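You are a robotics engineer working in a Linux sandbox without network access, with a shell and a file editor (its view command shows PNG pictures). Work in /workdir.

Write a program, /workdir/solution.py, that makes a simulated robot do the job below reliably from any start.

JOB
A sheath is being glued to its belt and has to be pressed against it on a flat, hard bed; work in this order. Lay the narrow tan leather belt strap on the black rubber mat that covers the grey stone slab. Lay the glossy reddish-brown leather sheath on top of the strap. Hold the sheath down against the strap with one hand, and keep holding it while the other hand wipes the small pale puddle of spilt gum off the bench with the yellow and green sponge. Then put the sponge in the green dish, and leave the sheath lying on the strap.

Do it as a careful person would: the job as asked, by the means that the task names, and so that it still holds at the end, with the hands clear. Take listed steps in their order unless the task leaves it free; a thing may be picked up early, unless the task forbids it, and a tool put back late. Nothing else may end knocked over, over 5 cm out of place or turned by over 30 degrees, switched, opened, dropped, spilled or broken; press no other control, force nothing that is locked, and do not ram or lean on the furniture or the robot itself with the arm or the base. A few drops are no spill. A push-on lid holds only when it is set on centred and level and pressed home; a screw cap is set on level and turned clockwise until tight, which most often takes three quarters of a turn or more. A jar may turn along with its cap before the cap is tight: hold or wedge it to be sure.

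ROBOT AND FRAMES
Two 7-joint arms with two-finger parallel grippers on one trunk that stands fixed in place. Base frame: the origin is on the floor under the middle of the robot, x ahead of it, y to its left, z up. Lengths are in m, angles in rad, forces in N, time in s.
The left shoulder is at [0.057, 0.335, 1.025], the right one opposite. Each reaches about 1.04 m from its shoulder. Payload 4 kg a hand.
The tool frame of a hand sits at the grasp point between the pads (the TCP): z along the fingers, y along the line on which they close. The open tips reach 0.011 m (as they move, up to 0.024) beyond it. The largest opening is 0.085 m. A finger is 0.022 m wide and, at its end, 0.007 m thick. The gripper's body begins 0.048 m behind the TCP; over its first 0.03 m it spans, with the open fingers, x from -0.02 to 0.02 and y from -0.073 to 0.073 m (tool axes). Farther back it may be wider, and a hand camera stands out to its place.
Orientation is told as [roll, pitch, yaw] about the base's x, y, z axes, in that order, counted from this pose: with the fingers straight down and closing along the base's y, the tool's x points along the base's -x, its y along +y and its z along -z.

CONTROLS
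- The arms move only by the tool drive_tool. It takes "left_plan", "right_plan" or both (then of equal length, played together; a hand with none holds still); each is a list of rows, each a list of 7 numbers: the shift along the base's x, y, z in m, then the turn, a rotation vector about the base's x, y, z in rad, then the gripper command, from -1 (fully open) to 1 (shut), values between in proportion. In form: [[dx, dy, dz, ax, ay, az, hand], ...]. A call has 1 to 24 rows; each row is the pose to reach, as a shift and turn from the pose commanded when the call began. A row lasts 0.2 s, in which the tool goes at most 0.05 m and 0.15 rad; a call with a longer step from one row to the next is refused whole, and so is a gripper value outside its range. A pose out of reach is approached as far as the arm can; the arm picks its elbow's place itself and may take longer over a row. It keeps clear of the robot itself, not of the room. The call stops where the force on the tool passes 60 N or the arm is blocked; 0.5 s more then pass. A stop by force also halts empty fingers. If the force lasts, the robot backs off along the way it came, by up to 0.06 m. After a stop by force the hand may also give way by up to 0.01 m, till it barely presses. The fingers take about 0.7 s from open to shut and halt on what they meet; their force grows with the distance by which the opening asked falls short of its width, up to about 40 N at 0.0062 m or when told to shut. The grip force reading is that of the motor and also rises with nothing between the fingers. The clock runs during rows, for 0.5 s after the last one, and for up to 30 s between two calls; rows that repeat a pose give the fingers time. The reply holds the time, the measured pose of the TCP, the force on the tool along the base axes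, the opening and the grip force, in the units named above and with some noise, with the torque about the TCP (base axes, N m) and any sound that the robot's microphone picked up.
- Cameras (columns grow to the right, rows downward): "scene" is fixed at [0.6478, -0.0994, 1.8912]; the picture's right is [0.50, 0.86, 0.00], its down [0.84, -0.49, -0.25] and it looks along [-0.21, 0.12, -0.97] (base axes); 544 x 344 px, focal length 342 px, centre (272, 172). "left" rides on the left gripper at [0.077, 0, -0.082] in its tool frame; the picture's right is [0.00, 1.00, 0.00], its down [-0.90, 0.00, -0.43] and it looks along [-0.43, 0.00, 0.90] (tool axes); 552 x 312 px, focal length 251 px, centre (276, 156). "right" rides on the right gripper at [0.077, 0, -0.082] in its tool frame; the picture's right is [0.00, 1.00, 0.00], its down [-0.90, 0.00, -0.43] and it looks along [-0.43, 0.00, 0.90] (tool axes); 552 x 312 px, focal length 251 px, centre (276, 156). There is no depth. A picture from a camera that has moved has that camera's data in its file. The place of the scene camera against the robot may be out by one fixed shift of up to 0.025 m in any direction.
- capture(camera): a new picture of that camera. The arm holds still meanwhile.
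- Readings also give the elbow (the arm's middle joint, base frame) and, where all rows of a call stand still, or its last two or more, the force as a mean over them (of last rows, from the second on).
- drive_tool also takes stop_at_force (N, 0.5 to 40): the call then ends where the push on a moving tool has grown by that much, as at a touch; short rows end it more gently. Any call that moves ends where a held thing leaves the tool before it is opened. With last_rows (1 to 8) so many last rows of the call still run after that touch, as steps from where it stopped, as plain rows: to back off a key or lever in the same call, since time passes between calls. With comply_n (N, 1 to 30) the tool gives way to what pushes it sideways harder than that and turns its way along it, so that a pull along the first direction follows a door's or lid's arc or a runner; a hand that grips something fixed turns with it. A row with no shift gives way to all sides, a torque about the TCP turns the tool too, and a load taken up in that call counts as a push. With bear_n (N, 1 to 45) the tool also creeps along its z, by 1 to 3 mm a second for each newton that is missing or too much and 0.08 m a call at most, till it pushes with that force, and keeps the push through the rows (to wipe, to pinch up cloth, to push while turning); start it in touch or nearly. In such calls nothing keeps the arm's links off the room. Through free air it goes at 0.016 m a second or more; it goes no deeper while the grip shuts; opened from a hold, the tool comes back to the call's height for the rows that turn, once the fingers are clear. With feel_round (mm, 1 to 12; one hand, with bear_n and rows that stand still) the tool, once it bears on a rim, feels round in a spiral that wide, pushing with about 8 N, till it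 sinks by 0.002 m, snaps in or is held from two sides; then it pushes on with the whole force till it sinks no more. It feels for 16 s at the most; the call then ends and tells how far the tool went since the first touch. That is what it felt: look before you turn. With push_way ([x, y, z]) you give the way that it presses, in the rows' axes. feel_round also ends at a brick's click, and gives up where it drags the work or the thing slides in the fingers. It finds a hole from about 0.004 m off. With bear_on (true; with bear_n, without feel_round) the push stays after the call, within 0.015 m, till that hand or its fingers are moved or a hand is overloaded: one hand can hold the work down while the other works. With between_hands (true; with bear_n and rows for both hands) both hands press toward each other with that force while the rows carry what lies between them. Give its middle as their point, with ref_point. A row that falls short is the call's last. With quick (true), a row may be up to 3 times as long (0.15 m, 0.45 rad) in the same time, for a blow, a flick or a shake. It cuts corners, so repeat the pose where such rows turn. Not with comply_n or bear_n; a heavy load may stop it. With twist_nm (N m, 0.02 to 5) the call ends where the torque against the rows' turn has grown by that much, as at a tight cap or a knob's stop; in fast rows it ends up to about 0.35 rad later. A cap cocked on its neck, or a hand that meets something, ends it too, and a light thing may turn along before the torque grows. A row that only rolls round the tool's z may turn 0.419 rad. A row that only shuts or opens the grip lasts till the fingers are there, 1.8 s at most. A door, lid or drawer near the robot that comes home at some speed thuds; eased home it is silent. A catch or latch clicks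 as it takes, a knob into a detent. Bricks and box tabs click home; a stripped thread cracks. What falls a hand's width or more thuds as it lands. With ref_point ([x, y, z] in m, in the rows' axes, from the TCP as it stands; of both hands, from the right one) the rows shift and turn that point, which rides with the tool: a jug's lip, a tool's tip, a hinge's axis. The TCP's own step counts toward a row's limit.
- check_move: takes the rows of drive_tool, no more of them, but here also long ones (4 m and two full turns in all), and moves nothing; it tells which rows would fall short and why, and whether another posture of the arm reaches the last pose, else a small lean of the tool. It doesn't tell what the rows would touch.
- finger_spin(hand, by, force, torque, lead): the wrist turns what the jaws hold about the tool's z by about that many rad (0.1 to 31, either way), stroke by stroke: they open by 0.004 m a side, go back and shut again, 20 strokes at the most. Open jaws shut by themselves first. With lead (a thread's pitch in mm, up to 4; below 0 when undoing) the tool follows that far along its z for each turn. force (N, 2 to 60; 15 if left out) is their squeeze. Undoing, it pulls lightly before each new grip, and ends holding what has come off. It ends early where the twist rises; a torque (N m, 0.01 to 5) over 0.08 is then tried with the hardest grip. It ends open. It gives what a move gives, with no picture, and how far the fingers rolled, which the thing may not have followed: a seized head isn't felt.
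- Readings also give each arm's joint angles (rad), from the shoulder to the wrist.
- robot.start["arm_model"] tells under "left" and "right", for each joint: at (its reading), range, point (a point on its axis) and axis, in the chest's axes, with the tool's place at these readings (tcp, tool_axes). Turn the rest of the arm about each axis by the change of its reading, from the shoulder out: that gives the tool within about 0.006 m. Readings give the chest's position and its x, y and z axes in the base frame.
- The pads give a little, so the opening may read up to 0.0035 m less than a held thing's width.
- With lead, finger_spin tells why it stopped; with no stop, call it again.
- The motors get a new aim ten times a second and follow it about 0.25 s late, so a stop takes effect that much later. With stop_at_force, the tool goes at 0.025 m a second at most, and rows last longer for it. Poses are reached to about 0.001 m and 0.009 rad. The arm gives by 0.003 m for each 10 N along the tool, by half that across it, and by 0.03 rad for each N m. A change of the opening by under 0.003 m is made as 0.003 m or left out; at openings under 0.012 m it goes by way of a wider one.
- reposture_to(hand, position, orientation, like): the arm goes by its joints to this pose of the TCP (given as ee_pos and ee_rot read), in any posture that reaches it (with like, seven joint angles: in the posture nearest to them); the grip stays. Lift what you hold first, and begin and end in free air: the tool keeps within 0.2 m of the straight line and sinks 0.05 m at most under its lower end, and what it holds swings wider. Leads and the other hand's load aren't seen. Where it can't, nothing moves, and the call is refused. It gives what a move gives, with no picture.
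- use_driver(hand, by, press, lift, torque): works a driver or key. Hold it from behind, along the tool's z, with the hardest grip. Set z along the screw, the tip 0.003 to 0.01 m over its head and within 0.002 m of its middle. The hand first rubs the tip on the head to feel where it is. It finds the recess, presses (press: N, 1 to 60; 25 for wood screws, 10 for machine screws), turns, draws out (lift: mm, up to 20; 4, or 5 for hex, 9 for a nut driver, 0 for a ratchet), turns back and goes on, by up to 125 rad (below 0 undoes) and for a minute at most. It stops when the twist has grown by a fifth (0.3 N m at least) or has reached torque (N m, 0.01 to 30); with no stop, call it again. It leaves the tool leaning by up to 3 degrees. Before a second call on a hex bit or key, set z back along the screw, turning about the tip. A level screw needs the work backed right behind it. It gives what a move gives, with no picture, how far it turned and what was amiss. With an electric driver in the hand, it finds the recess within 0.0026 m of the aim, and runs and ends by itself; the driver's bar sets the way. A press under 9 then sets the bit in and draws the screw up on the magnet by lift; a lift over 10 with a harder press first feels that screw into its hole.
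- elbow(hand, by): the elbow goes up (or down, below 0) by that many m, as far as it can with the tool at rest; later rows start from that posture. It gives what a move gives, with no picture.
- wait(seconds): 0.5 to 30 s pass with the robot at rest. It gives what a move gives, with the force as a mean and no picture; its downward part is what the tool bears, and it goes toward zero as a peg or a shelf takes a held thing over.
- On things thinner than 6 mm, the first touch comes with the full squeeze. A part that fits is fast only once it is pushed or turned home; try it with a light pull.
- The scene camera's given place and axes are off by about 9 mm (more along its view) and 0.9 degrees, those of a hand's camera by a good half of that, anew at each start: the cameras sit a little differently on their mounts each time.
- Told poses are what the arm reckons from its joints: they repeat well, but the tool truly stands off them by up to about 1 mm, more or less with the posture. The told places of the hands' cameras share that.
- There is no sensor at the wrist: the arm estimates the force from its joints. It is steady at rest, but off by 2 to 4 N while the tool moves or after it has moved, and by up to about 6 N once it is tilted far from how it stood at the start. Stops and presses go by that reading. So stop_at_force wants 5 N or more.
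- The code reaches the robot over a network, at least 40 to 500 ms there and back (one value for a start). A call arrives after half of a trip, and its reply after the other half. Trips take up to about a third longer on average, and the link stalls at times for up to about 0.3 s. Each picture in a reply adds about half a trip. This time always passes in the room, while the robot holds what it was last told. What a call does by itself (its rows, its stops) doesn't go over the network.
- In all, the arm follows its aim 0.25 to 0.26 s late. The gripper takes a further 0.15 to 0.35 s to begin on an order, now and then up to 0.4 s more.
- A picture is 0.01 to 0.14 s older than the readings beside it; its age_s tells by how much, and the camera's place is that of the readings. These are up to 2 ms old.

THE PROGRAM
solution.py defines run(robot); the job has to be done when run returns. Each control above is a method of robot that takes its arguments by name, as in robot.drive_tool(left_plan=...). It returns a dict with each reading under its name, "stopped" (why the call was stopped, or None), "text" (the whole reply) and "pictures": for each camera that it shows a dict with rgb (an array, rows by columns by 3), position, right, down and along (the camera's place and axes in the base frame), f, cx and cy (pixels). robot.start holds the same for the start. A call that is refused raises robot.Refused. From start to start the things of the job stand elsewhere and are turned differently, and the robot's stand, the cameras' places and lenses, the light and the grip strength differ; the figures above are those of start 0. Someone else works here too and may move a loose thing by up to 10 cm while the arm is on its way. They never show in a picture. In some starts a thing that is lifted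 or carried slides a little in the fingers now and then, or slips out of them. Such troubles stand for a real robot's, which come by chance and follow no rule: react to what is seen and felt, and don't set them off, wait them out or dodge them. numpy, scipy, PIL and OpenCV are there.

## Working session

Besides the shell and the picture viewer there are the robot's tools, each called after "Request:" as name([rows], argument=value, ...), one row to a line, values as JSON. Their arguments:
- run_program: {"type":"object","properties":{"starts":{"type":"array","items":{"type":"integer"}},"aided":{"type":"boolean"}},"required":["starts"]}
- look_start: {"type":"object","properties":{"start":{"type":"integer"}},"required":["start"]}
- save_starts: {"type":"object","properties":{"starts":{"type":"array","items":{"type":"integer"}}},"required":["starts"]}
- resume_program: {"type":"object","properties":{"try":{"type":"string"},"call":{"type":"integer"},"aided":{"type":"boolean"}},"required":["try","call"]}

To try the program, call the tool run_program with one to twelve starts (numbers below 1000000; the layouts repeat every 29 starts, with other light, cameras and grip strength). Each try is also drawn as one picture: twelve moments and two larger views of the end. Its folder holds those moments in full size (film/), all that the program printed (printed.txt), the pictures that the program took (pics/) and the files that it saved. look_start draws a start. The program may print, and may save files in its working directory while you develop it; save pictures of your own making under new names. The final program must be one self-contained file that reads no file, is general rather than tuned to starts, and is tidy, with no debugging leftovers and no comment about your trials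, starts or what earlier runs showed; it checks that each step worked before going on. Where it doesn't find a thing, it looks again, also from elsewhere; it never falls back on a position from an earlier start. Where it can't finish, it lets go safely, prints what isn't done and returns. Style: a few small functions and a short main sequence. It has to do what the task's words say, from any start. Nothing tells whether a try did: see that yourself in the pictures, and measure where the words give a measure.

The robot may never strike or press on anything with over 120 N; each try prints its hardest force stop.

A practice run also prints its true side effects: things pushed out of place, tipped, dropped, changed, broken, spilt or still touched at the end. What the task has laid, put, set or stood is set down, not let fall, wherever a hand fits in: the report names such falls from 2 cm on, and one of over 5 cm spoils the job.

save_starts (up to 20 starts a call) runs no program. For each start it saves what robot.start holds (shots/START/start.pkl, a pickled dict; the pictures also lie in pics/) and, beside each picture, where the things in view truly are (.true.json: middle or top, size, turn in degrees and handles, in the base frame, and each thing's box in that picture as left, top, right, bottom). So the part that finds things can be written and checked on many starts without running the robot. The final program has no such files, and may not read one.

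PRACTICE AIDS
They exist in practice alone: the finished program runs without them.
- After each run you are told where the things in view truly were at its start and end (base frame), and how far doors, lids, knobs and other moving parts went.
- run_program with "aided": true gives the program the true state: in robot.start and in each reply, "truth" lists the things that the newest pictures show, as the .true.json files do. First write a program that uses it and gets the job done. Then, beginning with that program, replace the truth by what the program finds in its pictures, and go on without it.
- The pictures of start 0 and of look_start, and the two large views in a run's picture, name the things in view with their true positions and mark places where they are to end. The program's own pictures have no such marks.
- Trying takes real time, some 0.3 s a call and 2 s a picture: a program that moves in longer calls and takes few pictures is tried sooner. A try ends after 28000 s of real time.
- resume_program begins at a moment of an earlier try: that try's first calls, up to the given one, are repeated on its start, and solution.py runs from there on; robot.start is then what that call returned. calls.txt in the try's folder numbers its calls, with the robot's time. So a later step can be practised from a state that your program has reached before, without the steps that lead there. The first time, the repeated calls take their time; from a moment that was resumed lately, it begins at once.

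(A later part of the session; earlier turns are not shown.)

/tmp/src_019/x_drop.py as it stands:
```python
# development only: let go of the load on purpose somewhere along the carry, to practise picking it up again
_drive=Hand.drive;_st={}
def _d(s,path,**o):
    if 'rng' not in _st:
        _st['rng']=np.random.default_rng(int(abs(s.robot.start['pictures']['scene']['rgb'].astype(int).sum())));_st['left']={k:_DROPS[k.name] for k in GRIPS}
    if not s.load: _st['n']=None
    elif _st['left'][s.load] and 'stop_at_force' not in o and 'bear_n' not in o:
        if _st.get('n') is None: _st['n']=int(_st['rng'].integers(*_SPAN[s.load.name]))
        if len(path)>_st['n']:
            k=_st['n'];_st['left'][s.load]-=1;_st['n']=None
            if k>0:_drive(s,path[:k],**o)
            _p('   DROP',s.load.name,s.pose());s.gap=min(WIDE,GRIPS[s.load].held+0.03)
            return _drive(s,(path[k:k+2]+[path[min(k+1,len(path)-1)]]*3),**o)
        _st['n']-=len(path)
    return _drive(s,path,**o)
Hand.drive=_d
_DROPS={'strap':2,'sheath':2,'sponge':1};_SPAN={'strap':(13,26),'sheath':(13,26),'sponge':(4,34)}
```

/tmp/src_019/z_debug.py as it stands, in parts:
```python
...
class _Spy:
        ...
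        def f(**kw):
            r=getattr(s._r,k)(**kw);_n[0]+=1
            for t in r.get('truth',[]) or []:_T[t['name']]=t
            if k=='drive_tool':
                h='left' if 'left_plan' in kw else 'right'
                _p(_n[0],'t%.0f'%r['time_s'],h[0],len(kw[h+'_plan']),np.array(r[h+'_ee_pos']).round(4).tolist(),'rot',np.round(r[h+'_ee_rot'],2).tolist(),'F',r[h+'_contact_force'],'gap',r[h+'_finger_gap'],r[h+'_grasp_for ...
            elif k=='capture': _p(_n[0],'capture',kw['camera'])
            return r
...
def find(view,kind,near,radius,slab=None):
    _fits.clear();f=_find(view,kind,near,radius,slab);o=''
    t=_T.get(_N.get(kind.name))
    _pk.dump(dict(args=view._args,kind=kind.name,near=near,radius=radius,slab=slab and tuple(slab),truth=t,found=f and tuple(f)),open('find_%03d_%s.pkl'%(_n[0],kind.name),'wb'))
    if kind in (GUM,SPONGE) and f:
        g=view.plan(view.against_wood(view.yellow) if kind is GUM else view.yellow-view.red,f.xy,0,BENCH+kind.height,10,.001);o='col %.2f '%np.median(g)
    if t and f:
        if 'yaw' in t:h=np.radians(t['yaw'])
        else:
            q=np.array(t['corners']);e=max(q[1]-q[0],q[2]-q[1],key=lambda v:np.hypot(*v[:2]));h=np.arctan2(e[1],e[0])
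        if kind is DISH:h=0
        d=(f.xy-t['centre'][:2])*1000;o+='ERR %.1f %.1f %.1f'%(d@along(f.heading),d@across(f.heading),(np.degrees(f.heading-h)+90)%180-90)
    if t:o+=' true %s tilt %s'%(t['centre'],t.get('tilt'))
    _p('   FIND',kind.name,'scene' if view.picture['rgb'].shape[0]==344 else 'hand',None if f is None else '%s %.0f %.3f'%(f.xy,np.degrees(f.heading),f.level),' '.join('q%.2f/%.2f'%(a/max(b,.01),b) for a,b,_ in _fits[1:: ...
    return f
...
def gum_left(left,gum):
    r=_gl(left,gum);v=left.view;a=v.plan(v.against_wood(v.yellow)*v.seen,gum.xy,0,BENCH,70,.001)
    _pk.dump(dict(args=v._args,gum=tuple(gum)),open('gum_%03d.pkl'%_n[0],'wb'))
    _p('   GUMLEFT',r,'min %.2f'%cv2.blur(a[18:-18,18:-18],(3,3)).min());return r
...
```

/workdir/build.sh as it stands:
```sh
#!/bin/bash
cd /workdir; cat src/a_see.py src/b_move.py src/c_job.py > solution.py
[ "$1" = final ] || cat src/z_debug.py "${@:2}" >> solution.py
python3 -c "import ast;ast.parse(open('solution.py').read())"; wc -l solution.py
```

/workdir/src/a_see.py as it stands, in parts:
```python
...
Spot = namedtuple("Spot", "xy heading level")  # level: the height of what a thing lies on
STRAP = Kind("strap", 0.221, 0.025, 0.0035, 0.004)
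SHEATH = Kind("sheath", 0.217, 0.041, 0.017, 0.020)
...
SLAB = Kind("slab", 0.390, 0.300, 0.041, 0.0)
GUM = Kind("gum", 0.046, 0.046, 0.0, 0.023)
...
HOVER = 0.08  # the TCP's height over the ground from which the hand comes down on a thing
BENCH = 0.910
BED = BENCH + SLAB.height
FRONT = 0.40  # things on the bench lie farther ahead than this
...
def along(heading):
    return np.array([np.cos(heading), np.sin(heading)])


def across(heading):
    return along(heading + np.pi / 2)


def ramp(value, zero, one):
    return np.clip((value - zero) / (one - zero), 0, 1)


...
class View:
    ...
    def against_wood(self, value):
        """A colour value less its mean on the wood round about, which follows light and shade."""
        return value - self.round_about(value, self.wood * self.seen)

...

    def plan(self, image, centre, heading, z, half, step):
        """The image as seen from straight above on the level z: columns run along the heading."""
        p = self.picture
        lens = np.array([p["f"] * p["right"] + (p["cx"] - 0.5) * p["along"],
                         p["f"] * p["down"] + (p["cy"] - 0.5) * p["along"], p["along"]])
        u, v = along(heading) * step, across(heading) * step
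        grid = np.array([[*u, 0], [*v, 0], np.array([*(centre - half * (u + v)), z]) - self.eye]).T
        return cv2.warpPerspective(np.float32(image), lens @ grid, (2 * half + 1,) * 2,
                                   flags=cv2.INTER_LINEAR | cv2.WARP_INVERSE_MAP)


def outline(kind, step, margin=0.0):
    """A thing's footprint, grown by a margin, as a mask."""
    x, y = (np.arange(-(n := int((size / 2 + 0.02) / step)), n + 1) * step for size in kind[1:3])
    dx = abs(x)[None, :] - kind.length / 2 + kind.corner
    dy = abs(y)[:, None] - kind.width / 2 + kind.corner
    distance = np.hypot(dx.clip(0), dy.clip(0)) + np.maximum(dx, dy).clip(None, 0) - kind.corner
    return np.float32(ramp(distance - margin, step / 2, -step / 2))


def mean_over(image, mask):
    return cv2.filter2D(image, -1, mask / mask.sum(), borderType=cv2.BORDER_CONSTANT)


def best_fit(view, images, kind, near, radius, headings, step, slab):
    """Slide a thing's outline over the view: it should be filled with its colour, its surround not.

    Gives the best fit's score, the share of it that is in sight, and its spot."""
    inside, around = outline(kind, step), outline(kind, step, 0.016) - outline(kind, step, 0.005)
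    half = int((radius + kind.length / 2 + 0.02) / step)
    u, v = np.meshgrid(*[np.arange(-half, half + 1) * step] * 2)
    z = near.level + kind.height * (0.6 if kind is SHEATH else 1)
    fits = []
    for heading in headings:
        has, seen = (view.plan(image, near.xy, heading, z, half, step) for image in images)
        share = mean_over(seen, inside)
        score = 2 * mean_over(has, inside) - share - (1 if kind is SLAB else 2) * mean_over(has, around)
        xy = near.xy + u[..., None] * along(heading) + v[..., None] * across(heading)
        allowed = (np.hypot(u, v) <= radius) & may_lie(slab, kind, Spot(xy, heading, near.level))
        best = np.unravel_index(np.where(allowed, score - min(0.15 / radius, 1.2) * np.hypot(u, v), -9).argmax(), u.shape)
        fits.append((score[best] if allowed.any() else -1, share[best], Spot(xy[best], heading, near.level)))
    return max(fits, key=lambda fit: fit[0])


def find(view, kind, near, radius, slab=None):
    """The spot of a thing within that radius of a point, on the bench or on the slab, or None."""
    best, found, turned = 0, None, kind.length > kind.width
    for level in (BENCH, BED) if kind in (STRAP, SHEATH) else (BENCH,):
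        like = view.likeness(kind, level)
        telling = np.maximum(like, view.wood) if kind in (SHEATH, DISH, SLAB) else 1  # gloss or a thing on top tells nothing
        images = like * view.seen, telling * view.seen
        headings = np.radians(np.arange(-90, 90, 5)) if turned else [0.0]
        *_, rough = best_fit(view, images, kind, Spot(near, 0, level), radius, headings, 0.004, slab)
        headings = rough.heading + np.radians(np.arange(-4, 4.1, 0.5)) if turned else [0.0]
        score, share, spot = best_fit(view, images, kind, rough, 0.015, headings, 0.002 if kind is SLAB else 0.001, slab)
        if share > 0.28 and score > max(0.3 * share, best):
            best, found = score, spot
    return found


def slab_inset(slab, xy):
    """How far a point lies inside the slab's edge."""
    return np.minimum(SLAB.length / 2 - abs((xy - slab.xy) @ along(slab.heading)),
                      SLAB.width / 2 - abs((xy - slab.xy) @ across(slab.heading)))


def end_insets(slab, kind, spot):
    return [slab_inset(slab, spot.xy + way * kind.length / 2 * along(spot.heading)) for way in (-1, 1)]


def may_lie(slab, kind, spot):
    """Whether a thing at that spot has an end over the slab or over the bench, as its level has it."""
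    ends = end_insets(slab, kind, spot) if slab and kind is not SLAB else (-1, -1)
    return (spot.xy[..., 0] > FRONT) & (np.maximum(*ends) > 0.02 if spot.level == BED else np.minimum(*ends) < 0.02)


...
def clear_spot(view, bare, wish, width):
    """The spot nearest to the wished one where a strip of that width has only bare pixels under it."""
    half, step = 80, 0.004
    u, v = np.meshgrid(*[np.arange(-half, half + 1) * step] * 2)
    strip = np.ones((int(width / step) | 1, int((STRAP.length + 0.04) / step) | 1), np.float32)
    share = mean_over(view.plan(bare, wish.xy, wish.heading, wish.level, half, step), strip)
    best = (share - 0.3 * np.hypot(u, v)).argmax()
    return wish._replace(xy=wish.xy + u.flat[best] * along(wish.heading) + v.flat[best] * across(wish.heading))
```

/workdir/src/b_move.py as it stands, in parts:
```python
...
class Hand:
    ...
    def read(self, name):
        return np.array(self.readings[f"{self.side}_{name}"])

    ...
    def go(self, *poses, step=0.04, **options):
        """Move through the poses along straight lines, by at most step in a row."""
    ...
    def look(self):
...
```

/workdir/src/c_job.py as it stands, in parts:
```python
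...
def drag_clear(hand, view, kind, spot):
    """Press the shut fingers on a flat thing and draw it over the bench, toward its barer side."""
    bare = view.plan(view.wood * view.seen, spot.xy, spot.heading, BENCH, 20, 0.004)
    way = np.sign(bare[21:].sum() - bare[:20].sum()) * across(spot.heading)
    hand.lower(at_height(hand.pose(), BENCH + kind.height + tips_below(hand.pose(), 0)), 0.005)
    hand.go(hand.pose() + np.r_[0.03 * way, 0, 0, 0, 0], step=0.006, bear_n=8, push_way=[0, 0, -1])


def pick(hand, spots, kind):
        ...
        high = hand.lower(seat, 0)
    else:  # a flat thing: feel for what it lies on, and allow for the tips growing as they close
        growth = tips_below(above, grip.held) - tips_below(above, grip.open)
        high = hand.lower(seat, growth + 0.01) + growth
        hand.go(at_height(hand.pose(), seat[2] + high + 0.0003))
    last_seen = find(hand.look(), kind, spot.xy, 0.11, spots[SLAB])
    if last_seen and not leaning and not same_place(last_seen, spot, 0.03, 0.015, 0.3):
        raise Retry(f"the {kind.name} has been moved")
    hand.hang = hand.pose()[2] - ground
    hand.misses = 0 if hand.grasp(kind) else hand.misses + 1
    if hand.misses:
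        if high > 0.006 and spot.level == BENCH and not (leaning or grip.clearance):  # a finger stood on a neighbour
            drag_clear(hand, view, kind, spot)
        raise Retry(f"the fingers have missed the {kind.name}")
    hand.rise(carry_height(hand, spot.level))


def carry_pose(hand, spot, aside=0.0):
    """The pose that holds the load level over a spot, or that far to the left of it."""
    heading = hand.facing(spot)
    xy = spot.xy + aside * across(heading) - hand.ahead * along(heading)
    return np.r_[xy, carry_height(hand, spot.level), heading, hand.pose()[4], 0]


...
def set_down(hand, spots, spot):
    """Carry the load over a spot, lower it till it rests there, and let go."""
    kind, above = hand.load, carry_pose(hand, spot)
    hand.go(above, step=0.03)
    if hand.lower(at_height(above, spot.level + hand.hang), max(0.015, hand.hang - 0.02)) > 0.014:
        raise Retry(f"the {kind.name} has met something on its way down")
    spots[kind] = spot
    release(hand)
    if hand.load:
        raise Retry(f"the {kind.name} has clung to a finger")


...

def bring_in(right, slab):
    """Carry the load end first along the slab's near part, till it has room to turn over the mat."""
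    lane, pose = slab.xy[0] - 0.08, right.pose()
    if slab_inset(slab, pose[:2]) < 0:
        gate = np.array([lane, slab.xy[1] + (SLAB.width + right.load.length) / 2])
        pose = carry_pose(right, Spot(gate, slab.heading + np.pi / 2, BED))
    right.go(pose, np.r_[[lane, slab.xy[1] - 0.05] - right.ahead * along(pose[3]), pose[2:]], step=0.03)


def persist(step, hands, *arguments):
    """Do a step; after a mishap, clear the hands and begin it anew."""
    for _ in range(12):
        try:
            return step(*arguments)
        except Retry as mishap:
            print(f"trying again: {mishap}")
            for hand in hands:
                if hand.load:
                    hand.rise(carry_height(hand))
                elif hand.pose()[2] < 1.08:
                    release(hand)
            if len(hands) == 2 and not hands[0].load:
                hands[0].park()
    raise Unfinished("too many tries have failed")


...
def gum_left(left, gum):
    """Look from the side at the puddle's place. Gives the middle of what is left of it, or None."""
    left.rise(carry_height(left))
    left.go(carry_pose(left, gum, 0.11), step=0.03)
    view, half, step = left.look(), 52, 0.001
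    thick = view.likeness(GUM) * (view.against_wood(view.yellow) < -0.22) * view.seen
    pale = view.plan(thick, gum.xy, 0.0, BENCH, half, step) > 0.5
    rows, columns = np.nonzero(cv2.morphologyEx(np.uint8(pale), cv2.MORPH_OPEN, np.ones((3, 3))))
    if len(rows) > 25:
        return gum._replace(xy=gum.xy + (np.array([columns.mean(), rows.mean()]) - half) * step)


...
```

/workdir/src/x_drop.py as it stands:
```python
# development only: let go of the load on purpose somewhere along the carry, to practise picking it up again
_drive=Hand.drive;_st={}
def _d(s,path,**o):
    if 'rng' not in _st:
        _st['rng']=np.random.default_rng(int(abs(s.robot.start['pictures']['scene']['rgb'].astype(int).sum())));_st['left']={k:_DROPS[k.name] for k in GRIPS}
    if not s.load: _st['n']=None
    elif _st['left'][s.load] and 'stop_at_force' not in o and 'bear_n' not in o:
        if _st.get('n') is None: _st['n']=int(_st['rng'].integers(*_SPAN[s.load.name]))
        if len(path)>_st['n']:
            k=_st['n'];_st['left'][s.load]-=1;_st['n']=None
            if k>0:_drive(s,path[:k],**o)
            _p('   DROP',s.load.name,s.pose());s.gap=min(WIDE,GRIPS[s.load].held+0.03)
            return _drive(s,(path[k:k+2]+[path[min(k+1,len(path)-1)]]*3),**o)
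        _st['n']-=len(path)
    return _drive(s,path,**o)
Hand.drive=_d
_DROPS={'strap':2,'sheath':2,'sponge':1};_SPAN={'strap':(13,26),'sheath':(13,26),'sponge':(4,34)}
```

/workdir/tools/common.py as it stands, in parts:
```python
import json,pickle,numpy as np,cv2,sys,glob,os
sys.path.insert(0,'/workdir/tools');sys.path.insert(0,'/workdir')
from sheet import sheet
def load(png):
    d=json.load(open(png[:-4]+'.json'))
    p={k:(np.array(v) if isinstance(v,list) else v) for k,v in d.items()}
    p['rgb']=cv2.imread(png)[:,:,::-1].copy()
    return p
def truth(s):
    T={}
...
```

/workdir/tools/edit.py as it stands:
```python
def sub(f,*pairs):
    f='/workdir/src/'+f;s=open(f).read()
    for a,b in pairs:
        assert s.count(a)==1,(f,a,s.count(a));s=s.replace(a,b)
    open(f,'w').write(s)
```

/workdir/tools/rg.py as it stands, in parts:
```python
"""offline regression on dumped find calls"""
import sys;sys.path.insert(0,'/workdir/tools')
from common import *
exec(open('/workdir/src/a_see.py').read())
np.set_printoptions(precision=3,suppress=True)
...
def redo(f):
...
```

```bash
cd /workdir; grep sheath /tmp/list > /tmp/shl; wc -l /tmp/shl; grep sheath /tmp/after.txt > /tmp/sh0.txt; cat > /tmp/e.py <<'EOF'
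import sys; sys.path.insert(0,'/workdir/tools')
from edit import sub
sub('a_see.py',
('''def outline(kind, step, margin=0.0):
    """A thing's footprint, grown by a margin, as a mask."""
    x, y = (np.arange(-(n := int((size / 2 + 0.02) / step)), n + 1) * step for size in kind[1:3])
    dx = abs(x)[None, :] - kind.length / 2 + kind.corner
''','''def outline(kind, step, margin=0.0, past_ends=0.0):
    """A thing's footprint as a mask, grown by a margin all round and by more past its ends."""
    x, y = (np.arange(-(n := int(half / step)), n + 1) * step for half in (kind.length / 2 + 0.06, kind.width / 2 + 0.02))
    dx = abs(x)[None, :] - kind.length / 2 - past_ends + kind.corner
'''),
('''    inside, around = outline(kind, step), outline(kind, step, 0.016) - outline(kind, step, 0.005)
    half = int((radius + kind.length / 2 + 0.02) / step)
''','''    past_ends = 0.04 if kind is SHEATH else 0  # its black band could pass for its end
    inside, around = outline(kind, step), outline(kind, step, 0.016, past_ends) - outline(kind, step, 0.005)
    half = int((radius + kind.length / 2 + 0.02 + past_ends) / step)
'''))
EOF
python3 /tmp/e.py; time OMP_NUM_THREADS=1 python3 tools/rg.py $(cat /tmp/shl) > /tmp/sh1.txt; cat > /tmp/cmp.py <<'EOF'
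import sys,re,numpy as np
def rd(f):
    o={}
    for l in open(f):
        p=l.split();o[p[0]]=(p[1],p[2],[float(x) for x in p[3:]] if len(p)==6 else None)
    return o
a,b=rd(sys.argv[1]),rd(sys.argv[2])
for k in a:
    x,y=a[k][2],b[k][2]
    if (x is None)!=(y is None) or (x and (max(abs(x[0]),abs(y[0]))>18 or abs(x[1]-y[1])>1.5)): print(k,a[k],b[k])
for d in (a,b):
    e=np.array([v[2] for v in d.values() if v[2] and v[0]=='hand']);print(len(e),np.percentile(abs(e),[50,90,97],axis=0))
EOF
python3 /tmp/cmp.py /tmp/sh0.txt /tmp/sh1.txt
```

```text
395 /tmp/shl
014_start16/find_040_sheath.pkl ('scene', 'q0.81/0.90', [48.1, -1.4, 0.5]) ('scene', 'q0.81/0.90', [49.1, -1.4, 0.5])
015_start1/find_080_sheath.pkl ('hand', 'q0.86/0.88', [36.0, 0.4, 0.0]) ('hand', 'q0.88/0.85', [8.0, 0.8, 0.5])
015_start1/find_082_sheath.pkl ('hand', 'q0.95/0.83', [24.0, 0.2, 1.0]) ('hand', 'q0.95/0.83', [24.0, 0.2, 1.0])
015_start1/find_086_sheath.pkl ('hand', 'q0.97/0.61', [24.0, -1.0, 1.5]) ('hand', 'q0.97/0.61', [24.0, -1.0, 1.5])
015_start1/find_092_sheath.pkl ('hand', 'q0.85/0.89', [31.1, 1.6, 0.5]) ('hand', 'q0.86/0.85', [8.0, 1.2, 1.0])
015_start1/find_094_sheath.pkl ('hand', 'q0.94/0.70', [16.0, -0.4, 1.5]) ('hand', 'q0.77/0.94', [61.1, 2.1, -0.0])
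015_start1/find_109_sheath.pkl ('hand', 'q0.93/0.70', [-58.4, -1.3, -0.5]) ('hand', 'q0.92/0.70', [-62.4, 0.2, 1.0])
015_start1/find_113_sheath.pkl ('hand', 'q0.98/0.82', [-16.3, -3.0, -0.5]) ('hand', 'q0.97/0.82', [-18.3, -2.7, 0.0])
015_start15/find_180_sheath.pkl ('hand', 'q0.90/0.34', [60.6, -11.3, -7.5]) ('hand', 'q0.91/0.34', [60.6, -11.3, -7.5])
015_start2/find_068_sheath.pkl ('scene', 'q0.84/0.89', [44.0, 3.0, 0.0]) ('scene', 'q0.84/0.89', [44.0, 3.0, 0.0])
015_start24/find_113_sheath.pkl ('scene', 'q0.67/0.93', [-48.2, -7.8, -1.0]) ('scene', 'q0.80/0.93', [-41.2, -7.8, -1.0])
015_start4/find_107_sheath.pkl ('scene', 'q0.82/0.90', [1.0, 0.0, 0.0]) ('scene', 'q0.84/0.90', [-2.1, -10.0, 0.5])
015_start4/find_124_sheath.pkl ('hand', 'q0.95/0.67', [7.0, 0.9, 1.5]) ('hand', 'q0.79/0.89', [48.0, 2.6, 0.5])
015_start4/find_128_sheath.pkl ('hand', 'q0.92/0.66', [13.0, -0.1, 0.5]) ('hand', 'q0.66/0.98', [76.0, -0.3, 1.0])
015_start5/find_080_sheath.pkl ('scene', 'q0.95/0.91', [33.3, 15.2, 0.0]) ('scene', 'q0.97/0.91', [32.4, 15.2, 0.0])
016_start11/find_060_sheath.pkl ('scene', 'q0.79/0.89', [25.3, 5.5, 0.0]) ('scene', 'q0.79/0.89', [25.3, 5.5, 0.0])
016_start11/find_077_sheath.pkl ('hand', 'q0.66/0.46', [-30.4, 1.3, -2.5]) ('hand', 'q0.66/0.46', [-30.4, 1.3, -2.5])
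016_start11/find_093_sheath.pkl ('hand', 'q0.80/0.80', [31.6, -0.5, 2.0]) ('hand', 'q0.89/0.80', [31.6, -0.5, 2.0])
016_start11/find_097_sheath.pkl ('hand', 'q0.63/0.81', [47.7, -1.9, 2.5]) ('hand', 'q0.81/0.81', [47.7, -1.5, 2.0])
016_start11/find_109_sheath.pkl ('hand', 'q0.96/0.46', [-6.6, 0.3, 1.0]) ('hand', 'q0.63/0.73', [2.5, -3.0, 0.5])
016_start6/find_127_sheath.pkl ('hand', 'q0.86/0.90', [36.4, 1.5, 1.0]) ('hand', 'q0.83/0.87', [11.4, 1.4, 1.0])
016_start6/find_129_sheath.pkl ('hand', 'q0.87/0.82', [10.4, 0.5, 1.0]) ('hand', 'q0.76/0.98', [60.4, 1.3, 0.5])
016_start6/find_133_sheath.pkl ('hand', 'q0.89/0.61', [10.4, 0.4, 1.5]) ('hand', 'q0.68/0.85', [38.4, 4.6, 3.0])
016_start7/find_070_sheath.pkl ('scene', 'q0.83/0.89', [-28.6, 2.7, 0.0]) ('scene', 'q0.83/0.89', [-28.6, 2.7, 0.0])
016_start8/find_094_sheath.pkl ('hand', 'q0.85/0.83', [-48.9, 0.9, 0.5]) ('hand', 'q0.84/0.87', [-18.9, 1.0, 0.0])
016_start8/find_096_sheath.pkl ('hand', 'q0.92/0.74', [-48.9, -2.4, -1.0]) ('hand', 'q0.92/0.74', [-48.9, -2.4, -1.0])
016_start8/find_100_sheath.pkl ('hand', 'q0.88/0.66', [-48.8, -2.8, -1.5]) ('hand', 'q0.73/0.99', [-69.6, -0.1, -5.0])
016_start8/find_116_sheath.pkl ('hand', 'q0.97/0.85', [-19.1, -0.5, 0.5]) ('hand', 'q0.98/0.85', [-19.1, -0.5, 0.5])
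016_start8/find_139_sheath.pkl ('hand', 'q0.97/0.57', [-6.1, -0.5, -0.5]) ('hand', 'q0.67/0.84', [-30.2, -3.2, 2.0])
017_start13/find_112_sheath.pkl ('hand', 'q0.93/0.70', [-17.6, 4.9, 0.5]) ('hand', 'q0.85/0.81', [-13.2, -11.9, 1.0])
017_start18/find_079_sheath.pkl ('hand', 'q0.77/0.84', [49.0, 1.3, 1.0]) ('hand', 'q0.80/0.87', [20.0, 1.4, 0.5])
017_start18/find_083_sheath.pkl ('hand', 'q0.91/0.84', [47.0, 1.2, 0.0]) ('hand', 'q0.92/0.84', [47.0, 1.2, 0.0])
017_start18/find_087_sheath.pkl ('hand', 'q0.83/0.68', [27.0, -0.0, 0.5]) ('hand', 'q0.73/0.97', [-59.9, -1.0, -4.0])
017_start8/find_082_sheath.pkl ('hand', 'q0.94/0.81', [-11.9, -2.9, -1.0]) ('hand', 'q0.94/0.81', [-11.9, -0.3, -1.5])
020_start17/find_095_sheath.pkl ('hand', 'q0.90/0.87', [32.0, -0.7, -0.5]) ('hand', 'q0.89/0.85', [5.0, 1.0, 0.0])
020_start17/find_097_sheath.pkl ('hand', 'q0.96/0.78', [32.0, 0.7, 0.5]) ('hand', 'q0.96/0.78', [32.0, 0.7, 0.5])
020_start17/find_101_sheath.pkl ('hand', 'q0.96/0.71', [-31.9, 0.4, -1.0]) ('hand', 'q0.97/0.71', [-31.9, 0.4, -1.0])
020_start26/find_082_sheath.pkl ('hand', 'q0.92/0.37', [22.6, -7.9, 1.0]) ('hand', 'q0.92/0.37', [22.6, -7.9, 1.0])
340 [[ 5.1   1.3   0.5 ]
 [14.6   3.31  1.  ]
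 [32.    4.5   1.5 ]]
340 [[ 5.1    1.3    0.5  ]
 [14.66   3.5    1.5  ]
 [45.538  4.983  2.   ]]
real	5m46.991s
user	10m57.339s
sys	0m29.383s
```

```bash
cd /workdir; cat > /tmp/e.py <<'EOF'
import sys; sys.path.insert(0,'/workdir/tools')
from edit import sub
sub('a_see.py',
('''(1 if kind is SLAB else 2) * mean_over(has, around)''','''{SLAB: 1, SHEATH: 4}.get(kind, 2) * mean_over(has, around)'''))
EOF
python3 /tmp/e.py; time OMP_NUM_THREADS=1 python3 tools/rg.py $(cat /tmp/shl) > /tmp/sh1.txt; python3 /tmp/cmp.py /tmp/sh0.txt /tmp/sh1.txt
```

```text
014_start16/find_040_sheath.pkl ('scene', 'q0.81/0.90', [48.1, -1.4, 0.5]) ('scene', 'q0.81/0.90', [48.1, -1.4, 0.5])
015_start1/find_080_sheath.pkl ('hand', 'q0.86/0.88', [36.0, 0.4, 0.0]) ('hand', 'q0.88/0.85', [8.0, 0.9, 0.0])
015_start1/find_082_sheath.pkl ('hand', 'q0.95/0.83', [24.0, 0.2, 1.0]) ('hand', 'q0.95/0.83', [24.0, 0.2, 1.0])
015_start1/find_086_sheath.pkl ('hand', 'q0.97/0.61', [24.0, -1.0, 1.5]) ('hand', 'q0.97/0.61', [24.0, -1.0, 1.5])
015_start1/find_092_sheath.pkl ('hand', 'q0.85/0.89', [31.1, 1.6, 0.5]) ('hand', 'q0.86/0.85', [8.0, 1.3, 0.5])
015_start1/find_109_sheath.pkl ('hand', 'q0.93/0.70', [-58.4, -1.3, -0.5]) ('hand', 'q0.89/0.71', [-63.4, 1.2, 1.0])
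015_start15/find_180_sheath.pkl ('hand', 'q0.90/0.34', [60.6, -11.3, -7.5]) ('hand', 'q0.90/0.34', [60.6, -11.3, -7.5])
015_start2/find_068_sheath.pkl ('scene', 'q0.84/0.89', [44.0, 3.0, 0.0]) ('scene', 'q0.84/0.89', [44.0, 3.0, 0.0])
015_start24/find_113_sheath.pkl ('scene', 'q0.67/0.93', [-48.2, -7.8, -1.0]) ('scene', 'q0.63/0.93', [-41.2, -7.8, -1.0])
015_start5/find_080_sheath.pkl ('scene', 'q0.95/0.91', [33.3, 15.2, 0.0]) ('scene', 'q0.95/0.91', [33.3, 15.2, 0.0])
016_start11/find_060_sheath.pkl ('scene', 'q0.79/0.89', [25.3, 5.5, 0.0]) ('scene', 'q0.79/0.89', [25.3, 5.5, 0.0])
016_start11/find_077_sheath.pkl ('hand', 'q0.66/0.46', [-30.4, 1.3, -2.5]) ('hand', 'q0.66/0.46', [-30.4, 1.3, -2.5])
016_start11/find_093_sheath.pkl ('hand', 'q0.80/0.80', [31.6, -0.5, 2.0]) ('hand', 'q0.79/0.80', [31.6, -0.5, 2.0])
016_start11/find_097_sheath.pkl ('hand', 'q0.63/0.81', [47.7, -1.9, 2.5]) ('hand', 'q0.63/0.81', [47.7, -1.9, 2.5])
016_start6/find_127_sheath.pkl ('hand', 'q0.86/0.90', [36.4, 1.5, 1.0]) ('hand', 'q0.82/0.87', [10.4, 1.6, 0.5])
016_start7/find_070_sheath.pkl ('scene', 'q0.83/0.89', [-28.6, 2.7, 0.0]) ('scene', 'q0.83/0.89', [-28.6, 2.7, 0.0])
016_start8/find_094_sheath.pkl ('hand', 'q0.85/0.83', [-48.9, 0.9, 0.5]) ('hand', 'q0.73/0.87', [-18.9, 1.2, 0.5])
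016_start8/find_096_sheath.pkl ('hand', 'q0.92/0.74', [-48.9, -2.4, -1.0]) ('hand', 'q0.92/0.74', [-48.9, -2.4, -1.0])
016_start8/find_100_sheath.pkl ('hand', 'q0.88/0.66', [-48.8, -2.8, -1.5]) ('hand', 'q0.88/0.66', [-48.8, -2.8, -1.5])
016_start8/find_116_sheath.pkl ('hand', 'q0.97/0.85', [-19.1, -0.5, 0.5]) ('hand', 'q0.97/0.85', [-19.1, -0.5, 0.5])
017_start18/find_079_sheath.pkl ('hand', 'q0.77/0.84', [49.0, 1.3, 1.0]) ('hand', 'q0.80/0.80', [27.0, 1.8, -0.5])
017_start18/find_083_sheath.pkl ('hand', 'q0.91/0.84', [47.0, 1.2, 0.0]) ('hand', 'q0.91/0.84', [47.0, 1.2, 0.0])
017_start18/find_087_sheath.pkl ('hand', 'q0.83/0.68', [27.0, -0.0, 0.5]) ('hand', 'q0.83/0.68', [27.0, -0.0, 0.5])
017_start8/find_082_sheath.pkl ('hand', 'q0.94/0.81', [-11.9, -2.9, -1.0]) ('hand', 'q0.94/0.81', [-11.9, -0.3, -1.5])
020_start17/find_095_sheath.pkl ('hand', 'q0.90/0.87', [32.0, -0.7, -0.5]) ('hand', 'q0.89/0.85', [5.0, 1.0, -0.5])
020_start17/find_097_sheath.pkl ('hand', 'q0.96/0.78', [32.0, 0.7, 0.5]) ('hand', 'q0.96/0.78', [32.0, 0.7, 0.5])
020_start17/find_101_sheath.pkl ('hand', 'q0.96/0.71', [-31.9, 0.4, -1.0]) ('hand', 'q0.96/0.71', [-31.9, 0.4, -1.0])
020_start26/find_082_sheath.pkl ('hand', 'q0.92/0.37', [22.6, -7.9, 1.0]) ('hand', 'q0.92/0.37', [22.6, -7.9, 1.0])
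340 [[ 5.1   1.3   0.5 ]
 [14.6   3.31  1.  ]
 [32.    4.5   1.5 ]]
340 [[ 5.1   1.2   0.5 ]
 [13.45  3.3   1.  ]
 [27.    4.5   1.5 ]]
real	5m59.862s
user	11m14.386s
sys	0m30.507s
```

```bash
cd /workdir; cat > /tmp/e.py <<'EOF'
import sys; sys.path.insert(0,'/workdir/tools')
from edit import sub
s=open('/workdir/src/a_see.py').read()
a=s.index('    def plan(self');b=s.index('def find(')
new='''    def plan(self, image, spot, half, step):
        """The image as seen from straight above, so many steps either way along and across a spot's heading."""
        p = self.picture
        lens = np.array([p["f"] * p["right"] + (p["cx"] - 0.5) * p["along"],
                         p["f"] * p["down"] + (p["cy"] - 0.5) * p["along"], p["along"]])
        u, v = along(spot.heading) * step, across(spot.heading) * step
        grid = np.array([[*u, 0], [*v, 0], np.r_[spot.xy - half[0] * u - half[1] * v, spot.level] - self.eye]).T
        return cv2.warpPerspective(np.float32(image), lens @ grid, (2 * half[0] + 1, 2 * half[1] + 1),
                                   flags=cv2.INTER_LINEAR | cv2.WARP_INVERSE_MAP)

    def sweep(self, image, weights, spot, reach, step):
        """The weighted sum over the image's plan, for each shift of the weights by up to reach steps from a spot."""
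        plan = self.plan(image, spot, [size // 2 + reach for size in weights.shape[::-1]], step)
        return cv2.matchTemplate(plan, np.float32(weights), cv2.TM_CCORR)


def shifts(spot, reach, step):
    """The points of a plan round a spot, and their distances from it."""
    u, v = np.meshgrid(*[np.arange(-reach, reach + 1) * step] * 2)
    return spot.xy + u[..., None] * along(spot.heading) + v[..., None] * across(spot.heading), np.hypot(u, v)


def outline(kind, step, margin=0.0, past_ends=0.0):
    """A thing's footprint as a mask, grown by a margin all round and by more past its ends."""
    x, y = (np.arange(-(n := int(half / step)), n + 1) * step for half in (kind.length / 2 + 0.06, kind.width / 2 + 0.02))
    dx = abs(x)[None, :] - kind.length / 2 - past_ends + kind.corner
    dy = abs(y)[:, None] - kind.width / 2 + kind.corner
    distance = np.hypot(dx.clip(0), dy.clip(0)) + np.maximum(dx, dy).clip(None, 0) - kind.corner
    return ramp(distance - margin, step / 2, -step / 2)


def best_fit(view, images, kind, near, radius, headings, step, slab):
    """Slide a thing's outline over the view: it should be filled with its colour, its surround not.

    Gives the best fit's score, the share of it that is in sight, and its spot."""
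    past_ends = 0.04 if kind is SHEATH else 0  # its black band could pass for its end
    inside, around = outline(kind, step), outline(kind, step, 0.016, past_ends) - outline(kind, step, 0.005)
    inside, around = inside / inside.sum(), around / around.sum() * {SLAB: 1, SHEATH: 4}.get(kind, 2)
    top, reach, fits = near.level + kind.height * (0.6 if kind is SHEATH else 1), int(radius / step), []
    for heading in headings:
        centre = Spot(near.xy, heading, top)
        share = view.sweep(images[1], inside, centre, reach, step)
        score = view.sweep(images[0], 2 * inside - around, centre, reach, step) - share
        xy, distance = shifts(centre, reach, step)
        score[(distance > radius) | ~may_lie(slab, kind, Spot(xy, heading, near.level))] = -9
        best = np.unravel_index((score - min(0.15 / radius, 1.2) * distance).argmax(), score.shape)
        fits.append((score[best], share[best], Spot(xy[best], heading, near.level)))
    return max(fits, key=lambda fit: fit[0])


'''
s=s[:a]+new+s[b:]
a=s.index('    half, step = 80, 0.004')
s=s[:a]+'''    reach, step = 50, 0.004
    strip = np.ones((int(width / step) | 1, int((STRAP.length + 0.04) / step) | 1))
    xy, distance = shifts(wish, reach, step)
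    merit = view.sweep(bare, strip / strip.size, wish, reach, step) - 0.3 * distance
    return wish._replace(xy=xy.reshape(-1, 2)[merit.argmax()])
'''
open('/workdir/src/a_see.py','w').write(s)
sub('c_job.py',
('view.plan(view.wood * view.seen, spot.xy, spot.heading, BENCH, 20, 0.004)','view.plan(view.wood * view.seen, spot, (20, 20), 0.004)'),
('''    view, half, step = left.look(), 52, 0.001
''','''    view, reach, step = left.look(), 52, 0.001
'''),
('''    pale = view.plan(thick, gum.xy, 0.0, BENCH, half, step) > 0.5
    rows, columns = np.nonzero(cv2.morphologyEx(np.uint8(pale), cv2.MORPH_OPEN, np.ones((3, 3))))
    if len(rows) > 25:
        return gum._replace(xy=gum.xy + (np.array([columns.mean(), rows.mean()]) - half) * step)
''','''    pale = np.uint8(view.plan(thick, gum, (reach, reach), step) > 0.5)
    points = shifts(gum, reach, step)[0][cv2.morphologyEx(pale, cv2.MORPH_OPEN, np.ones((3, 3))) > 0]
    if len(points) > 25:
        return gum._replace(xy=points.mean(0))
'''),
('''    hand.hang = hand.pose()[2] - ground
''','''    hand.hang = min(hand.pose()[2] - ground, MOST_HANG)
'''),
('max(0.015, hand.hang - 0.02))','0.025)'),
('''    lane, pose = slab.xy[0] - 0.08, right.pose()
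    if slab_inset(slab, pose[:2]) < 0:
        gate = np.array([lane, slab.xy[1] + (SLAB.width + right.load.length) / 2])
        pose = carry_pose(right, Spot(gate, slab.heading + np.pi / 2, BED))
    right.go(pose, np.r_[[lane, slab.xy[1] - 0.05] - right.ahead * along(pose[3]), pose[2:]], step=0.03)
''','''    pose = right.pose()
    load = Spot(pose[:2] + right.ahead * along(pose[3]), pose[3], BED)
    lane, gate = slab.xy + [-0.08, (SLAB.width + right.load.length) / 2]
    path = [load._replace(xy=np.array([lane, slab.xy[1] - 0.05]))] if load.xy[1] > slab.xy[1] else []
    if min(end_insets(slab, right.load, load)) < -0.04:
        path = [Spot(np.array([lane, y]), slab.heading + np.pi / 2, BED) for y in (min(load.xy[1], gate), slab.xy[1] - 0.05)]
    right.go(*(carry_pose(right, spot) for spot in path), step=0.03)
'''))
sub('a_see.py',('''BENCH = 0.910
''','''MOST_HANG = 0.04  # no more is allowed for a drooping load, so that it never has far to fall
BENCH = 0.910
'''))
sub('z_debug.py',("view.plan(view.against_wood(view.yellow) if kind is GUM else view.yellow-view.red,f.xy,0,BENCH+kind.height,10,.001)","view.plan(view.against_wood(view.yellow) if kind is GUM else view.yellow-view.red,Spot(f.xy,0,BENCH+kind.height),(10,10),.001)"),
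("v.plan(v.against_wood(v.yellow)*v.seen,gum.xy,0,BENCH,70,.001)","v.plan(v.against_wood(v.yellow)*v.seen,gum,(70,70),.001)"))
EOF
python3 /tmp/e.py; grep -n "mean_over\|\.plan(" src/*.py | cut -c1-140; time OMP_NUM_THREADS=1 python3 tools/rg.py $(cat /tmp/list) > /tmp/after2.txt; grep sheath /tmp/after2.txt > /tmp/sh2.txt; python3 /tmp/cmp.py /tmp/sh1.txt /tmp/sh2.txt | tail -4;  diff <(grep -v sheath /tmp/after.txt | cut -c1-48,60-) <(grep -v sheath /tmp/after2.txt| cut -c1-48,60-) | head -30
```

```text
src/a_see.py:171:        plan = self.plan(image, spot, [size // 2 + reach for size in weights.shape[::-1]], step)
src/c_job.py:80:    bare = view.plan(view.wood * view.seen, spot, (20, 20), 0.004)
src/c_job.py:258:    pale = np.uint8(view.plan(thick, gum, (reach, reach), step) > 0.5)
src/z_debug.py:30:        g=view.plan(view.against_wood(view.yellow) if kind is GUM else view.yellow-view.red,Spot(f.xy,0,BENCH+kind.height)
src/z_debug.py:45:    r=_gl(left,gum);v=left.view;a=v.plan(v.against_wood(v.yellow)*v.seen,gum,(70,70),.001)
 [27.    4.5   1.5 ]]
340 [[ 5.1   1.2   0.5 ]
 [13.45  3.3   1.  ]
 [27.    4.5   1.5 ]]
487c487
< 016_start6/find_194_sponge.pkl             hand  NONE
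---
> 016_start6/find_194_sponge.pkl             hand 0 NONE
555c555
< 016_start8/find_188_sponge.pkl             hand     3.8 -664.8  20.3
---
> 016_start8/find_188_sponge.pkl             hand 0 NONE
real	2m52.300s
user	5m34.014s
sys	0m5.405s
```

```bash
cd /workdir; cat > /tmp/e.py <<'EOF'
import sys; sys.path.insert(0,'/workdir/tools')
from edit import sub
s=open('/workdir/src/c_job.py').read()
a=s.index('def bring_in');b=s.index('def persist')
s=s[:a]+'''def bring_in(right, slab):
    """Carry the load end first along the slab's near part, till it has room to turn over the mat."""
    pose = right.pose()
    middle = pose[:2] + right.ahead * along(pose[3])
    lane, gate = slab.xy + [-0.08, (SLAB.width + right.load.length) / 2]
    if min(end_insets(slab, right.load, Spot(middle, pose[3], BED))) < -0.04:
        pose = carry_pose(right, Spot(np.array([lane, min(middle[1], gate)]), slab.heading + np.pi / 2, BED))
    if middle[1] > slab.xy[1]:
        right.go(pose, np.r_[[lane, slab.xy[1] - 0.05] - right.ahead * along(pose[3]), pose[2:]], step=0.03)


'''+s[b:]
open('/workdir/src/c_job.py','w').write(s)
EOF
python3 /tmp/e.py; python3 tools/rg.py runs/021_start107/find_059_sheath.pkl runs/021_start102/find_079_sheath.pkl; cat > /tmp/t.py <<'EOF'
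import sys;sys.path.insert(0,'/workdir/tools')
import rg
for f in ['runs/021_start107/find_057_sheath.pkl','runs/021_start107/find_059_sheath.pkl','runs/021_start102/find_077_sheath.pkl','runs/021_start102/find_079_sheath.pkl']:
    d,v,k,s,e,q,b=rg.redo(f);print(d['found'],s,q,b)
EOF
python3 /tmp/t.py;python3 tools/rg.py draw runs/021_start107/find_059_sheath.pkl runs/021_start102/find_079_sheath.pkl runs/017_start18/find_079_sheath.pkl runs/016_start11/find_093_sheath.pkl;  ./build.sh dev
```

```text
021_start107/find_059_sheath.pkl           hand  q0.89/0.86 found
021_start102/find_079_sheath.pkl           hand  q0.79/0.82 found
(array([ 0.623, -0.027]), np.float64(1.5271630954950384), 0.91) Spot(xy=array([0.619, 0.007]), heading=np.float64(1.5271630954950384), level=0.9510000000000001) 0.740841 0.835476
(array([ 0.617, -0.027]), np.float64(1.4922565104551517), 0.91) Spot(xy=array([0.62 , 0.011]), heading=np.float64(1.4922565104551517), level=0.91) 0.88893455 0.8616554
(array([ 0.559, -0.121]), np.float64(-1.509709802975095), 0.9510000000000001) Spot(xy=array([ 0.559, -0.121]), heading=np.float64(-1.509709802975095), level=0.9510000000000001) 0.8086856 0.8480326
(array([ 0.563, -0.169]), np.float64(-1.4748032179352086), 0.91) Spot(xy=array([ 0.559, -0.145]), heading=np.float64(-1.5009831567151235), level=0.9510000000000001) 0.78964543 0.8160334
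791 solution.py
```

View /workdir/view/a.png

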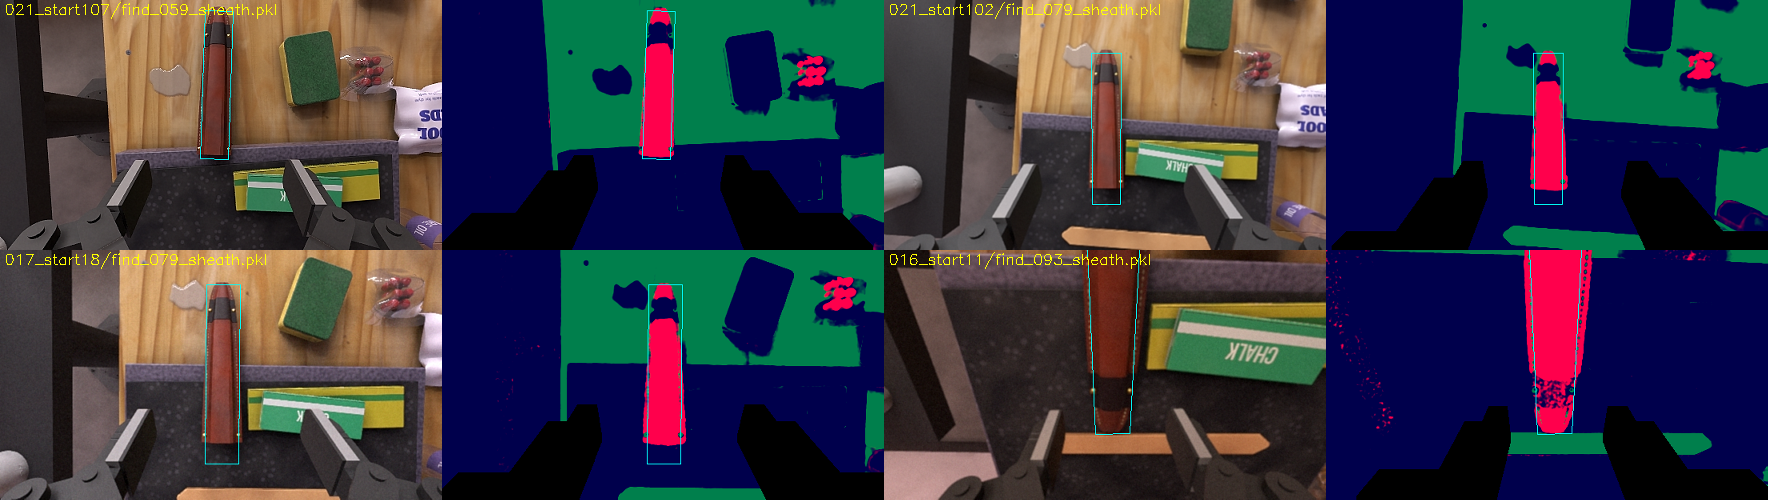

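```bash
cd /workdir; sed -i "s/^_DROPS=.*/_DROPS={'strap':1,'sheath':2,'sponge':1};_SPAN={'strap':(19,23),'sheath':(19,23),'sponge':(4,34)}/" src/x_drop.py; ./build.sh dev src/x_drop.py
```

```text
808 solution.py
```

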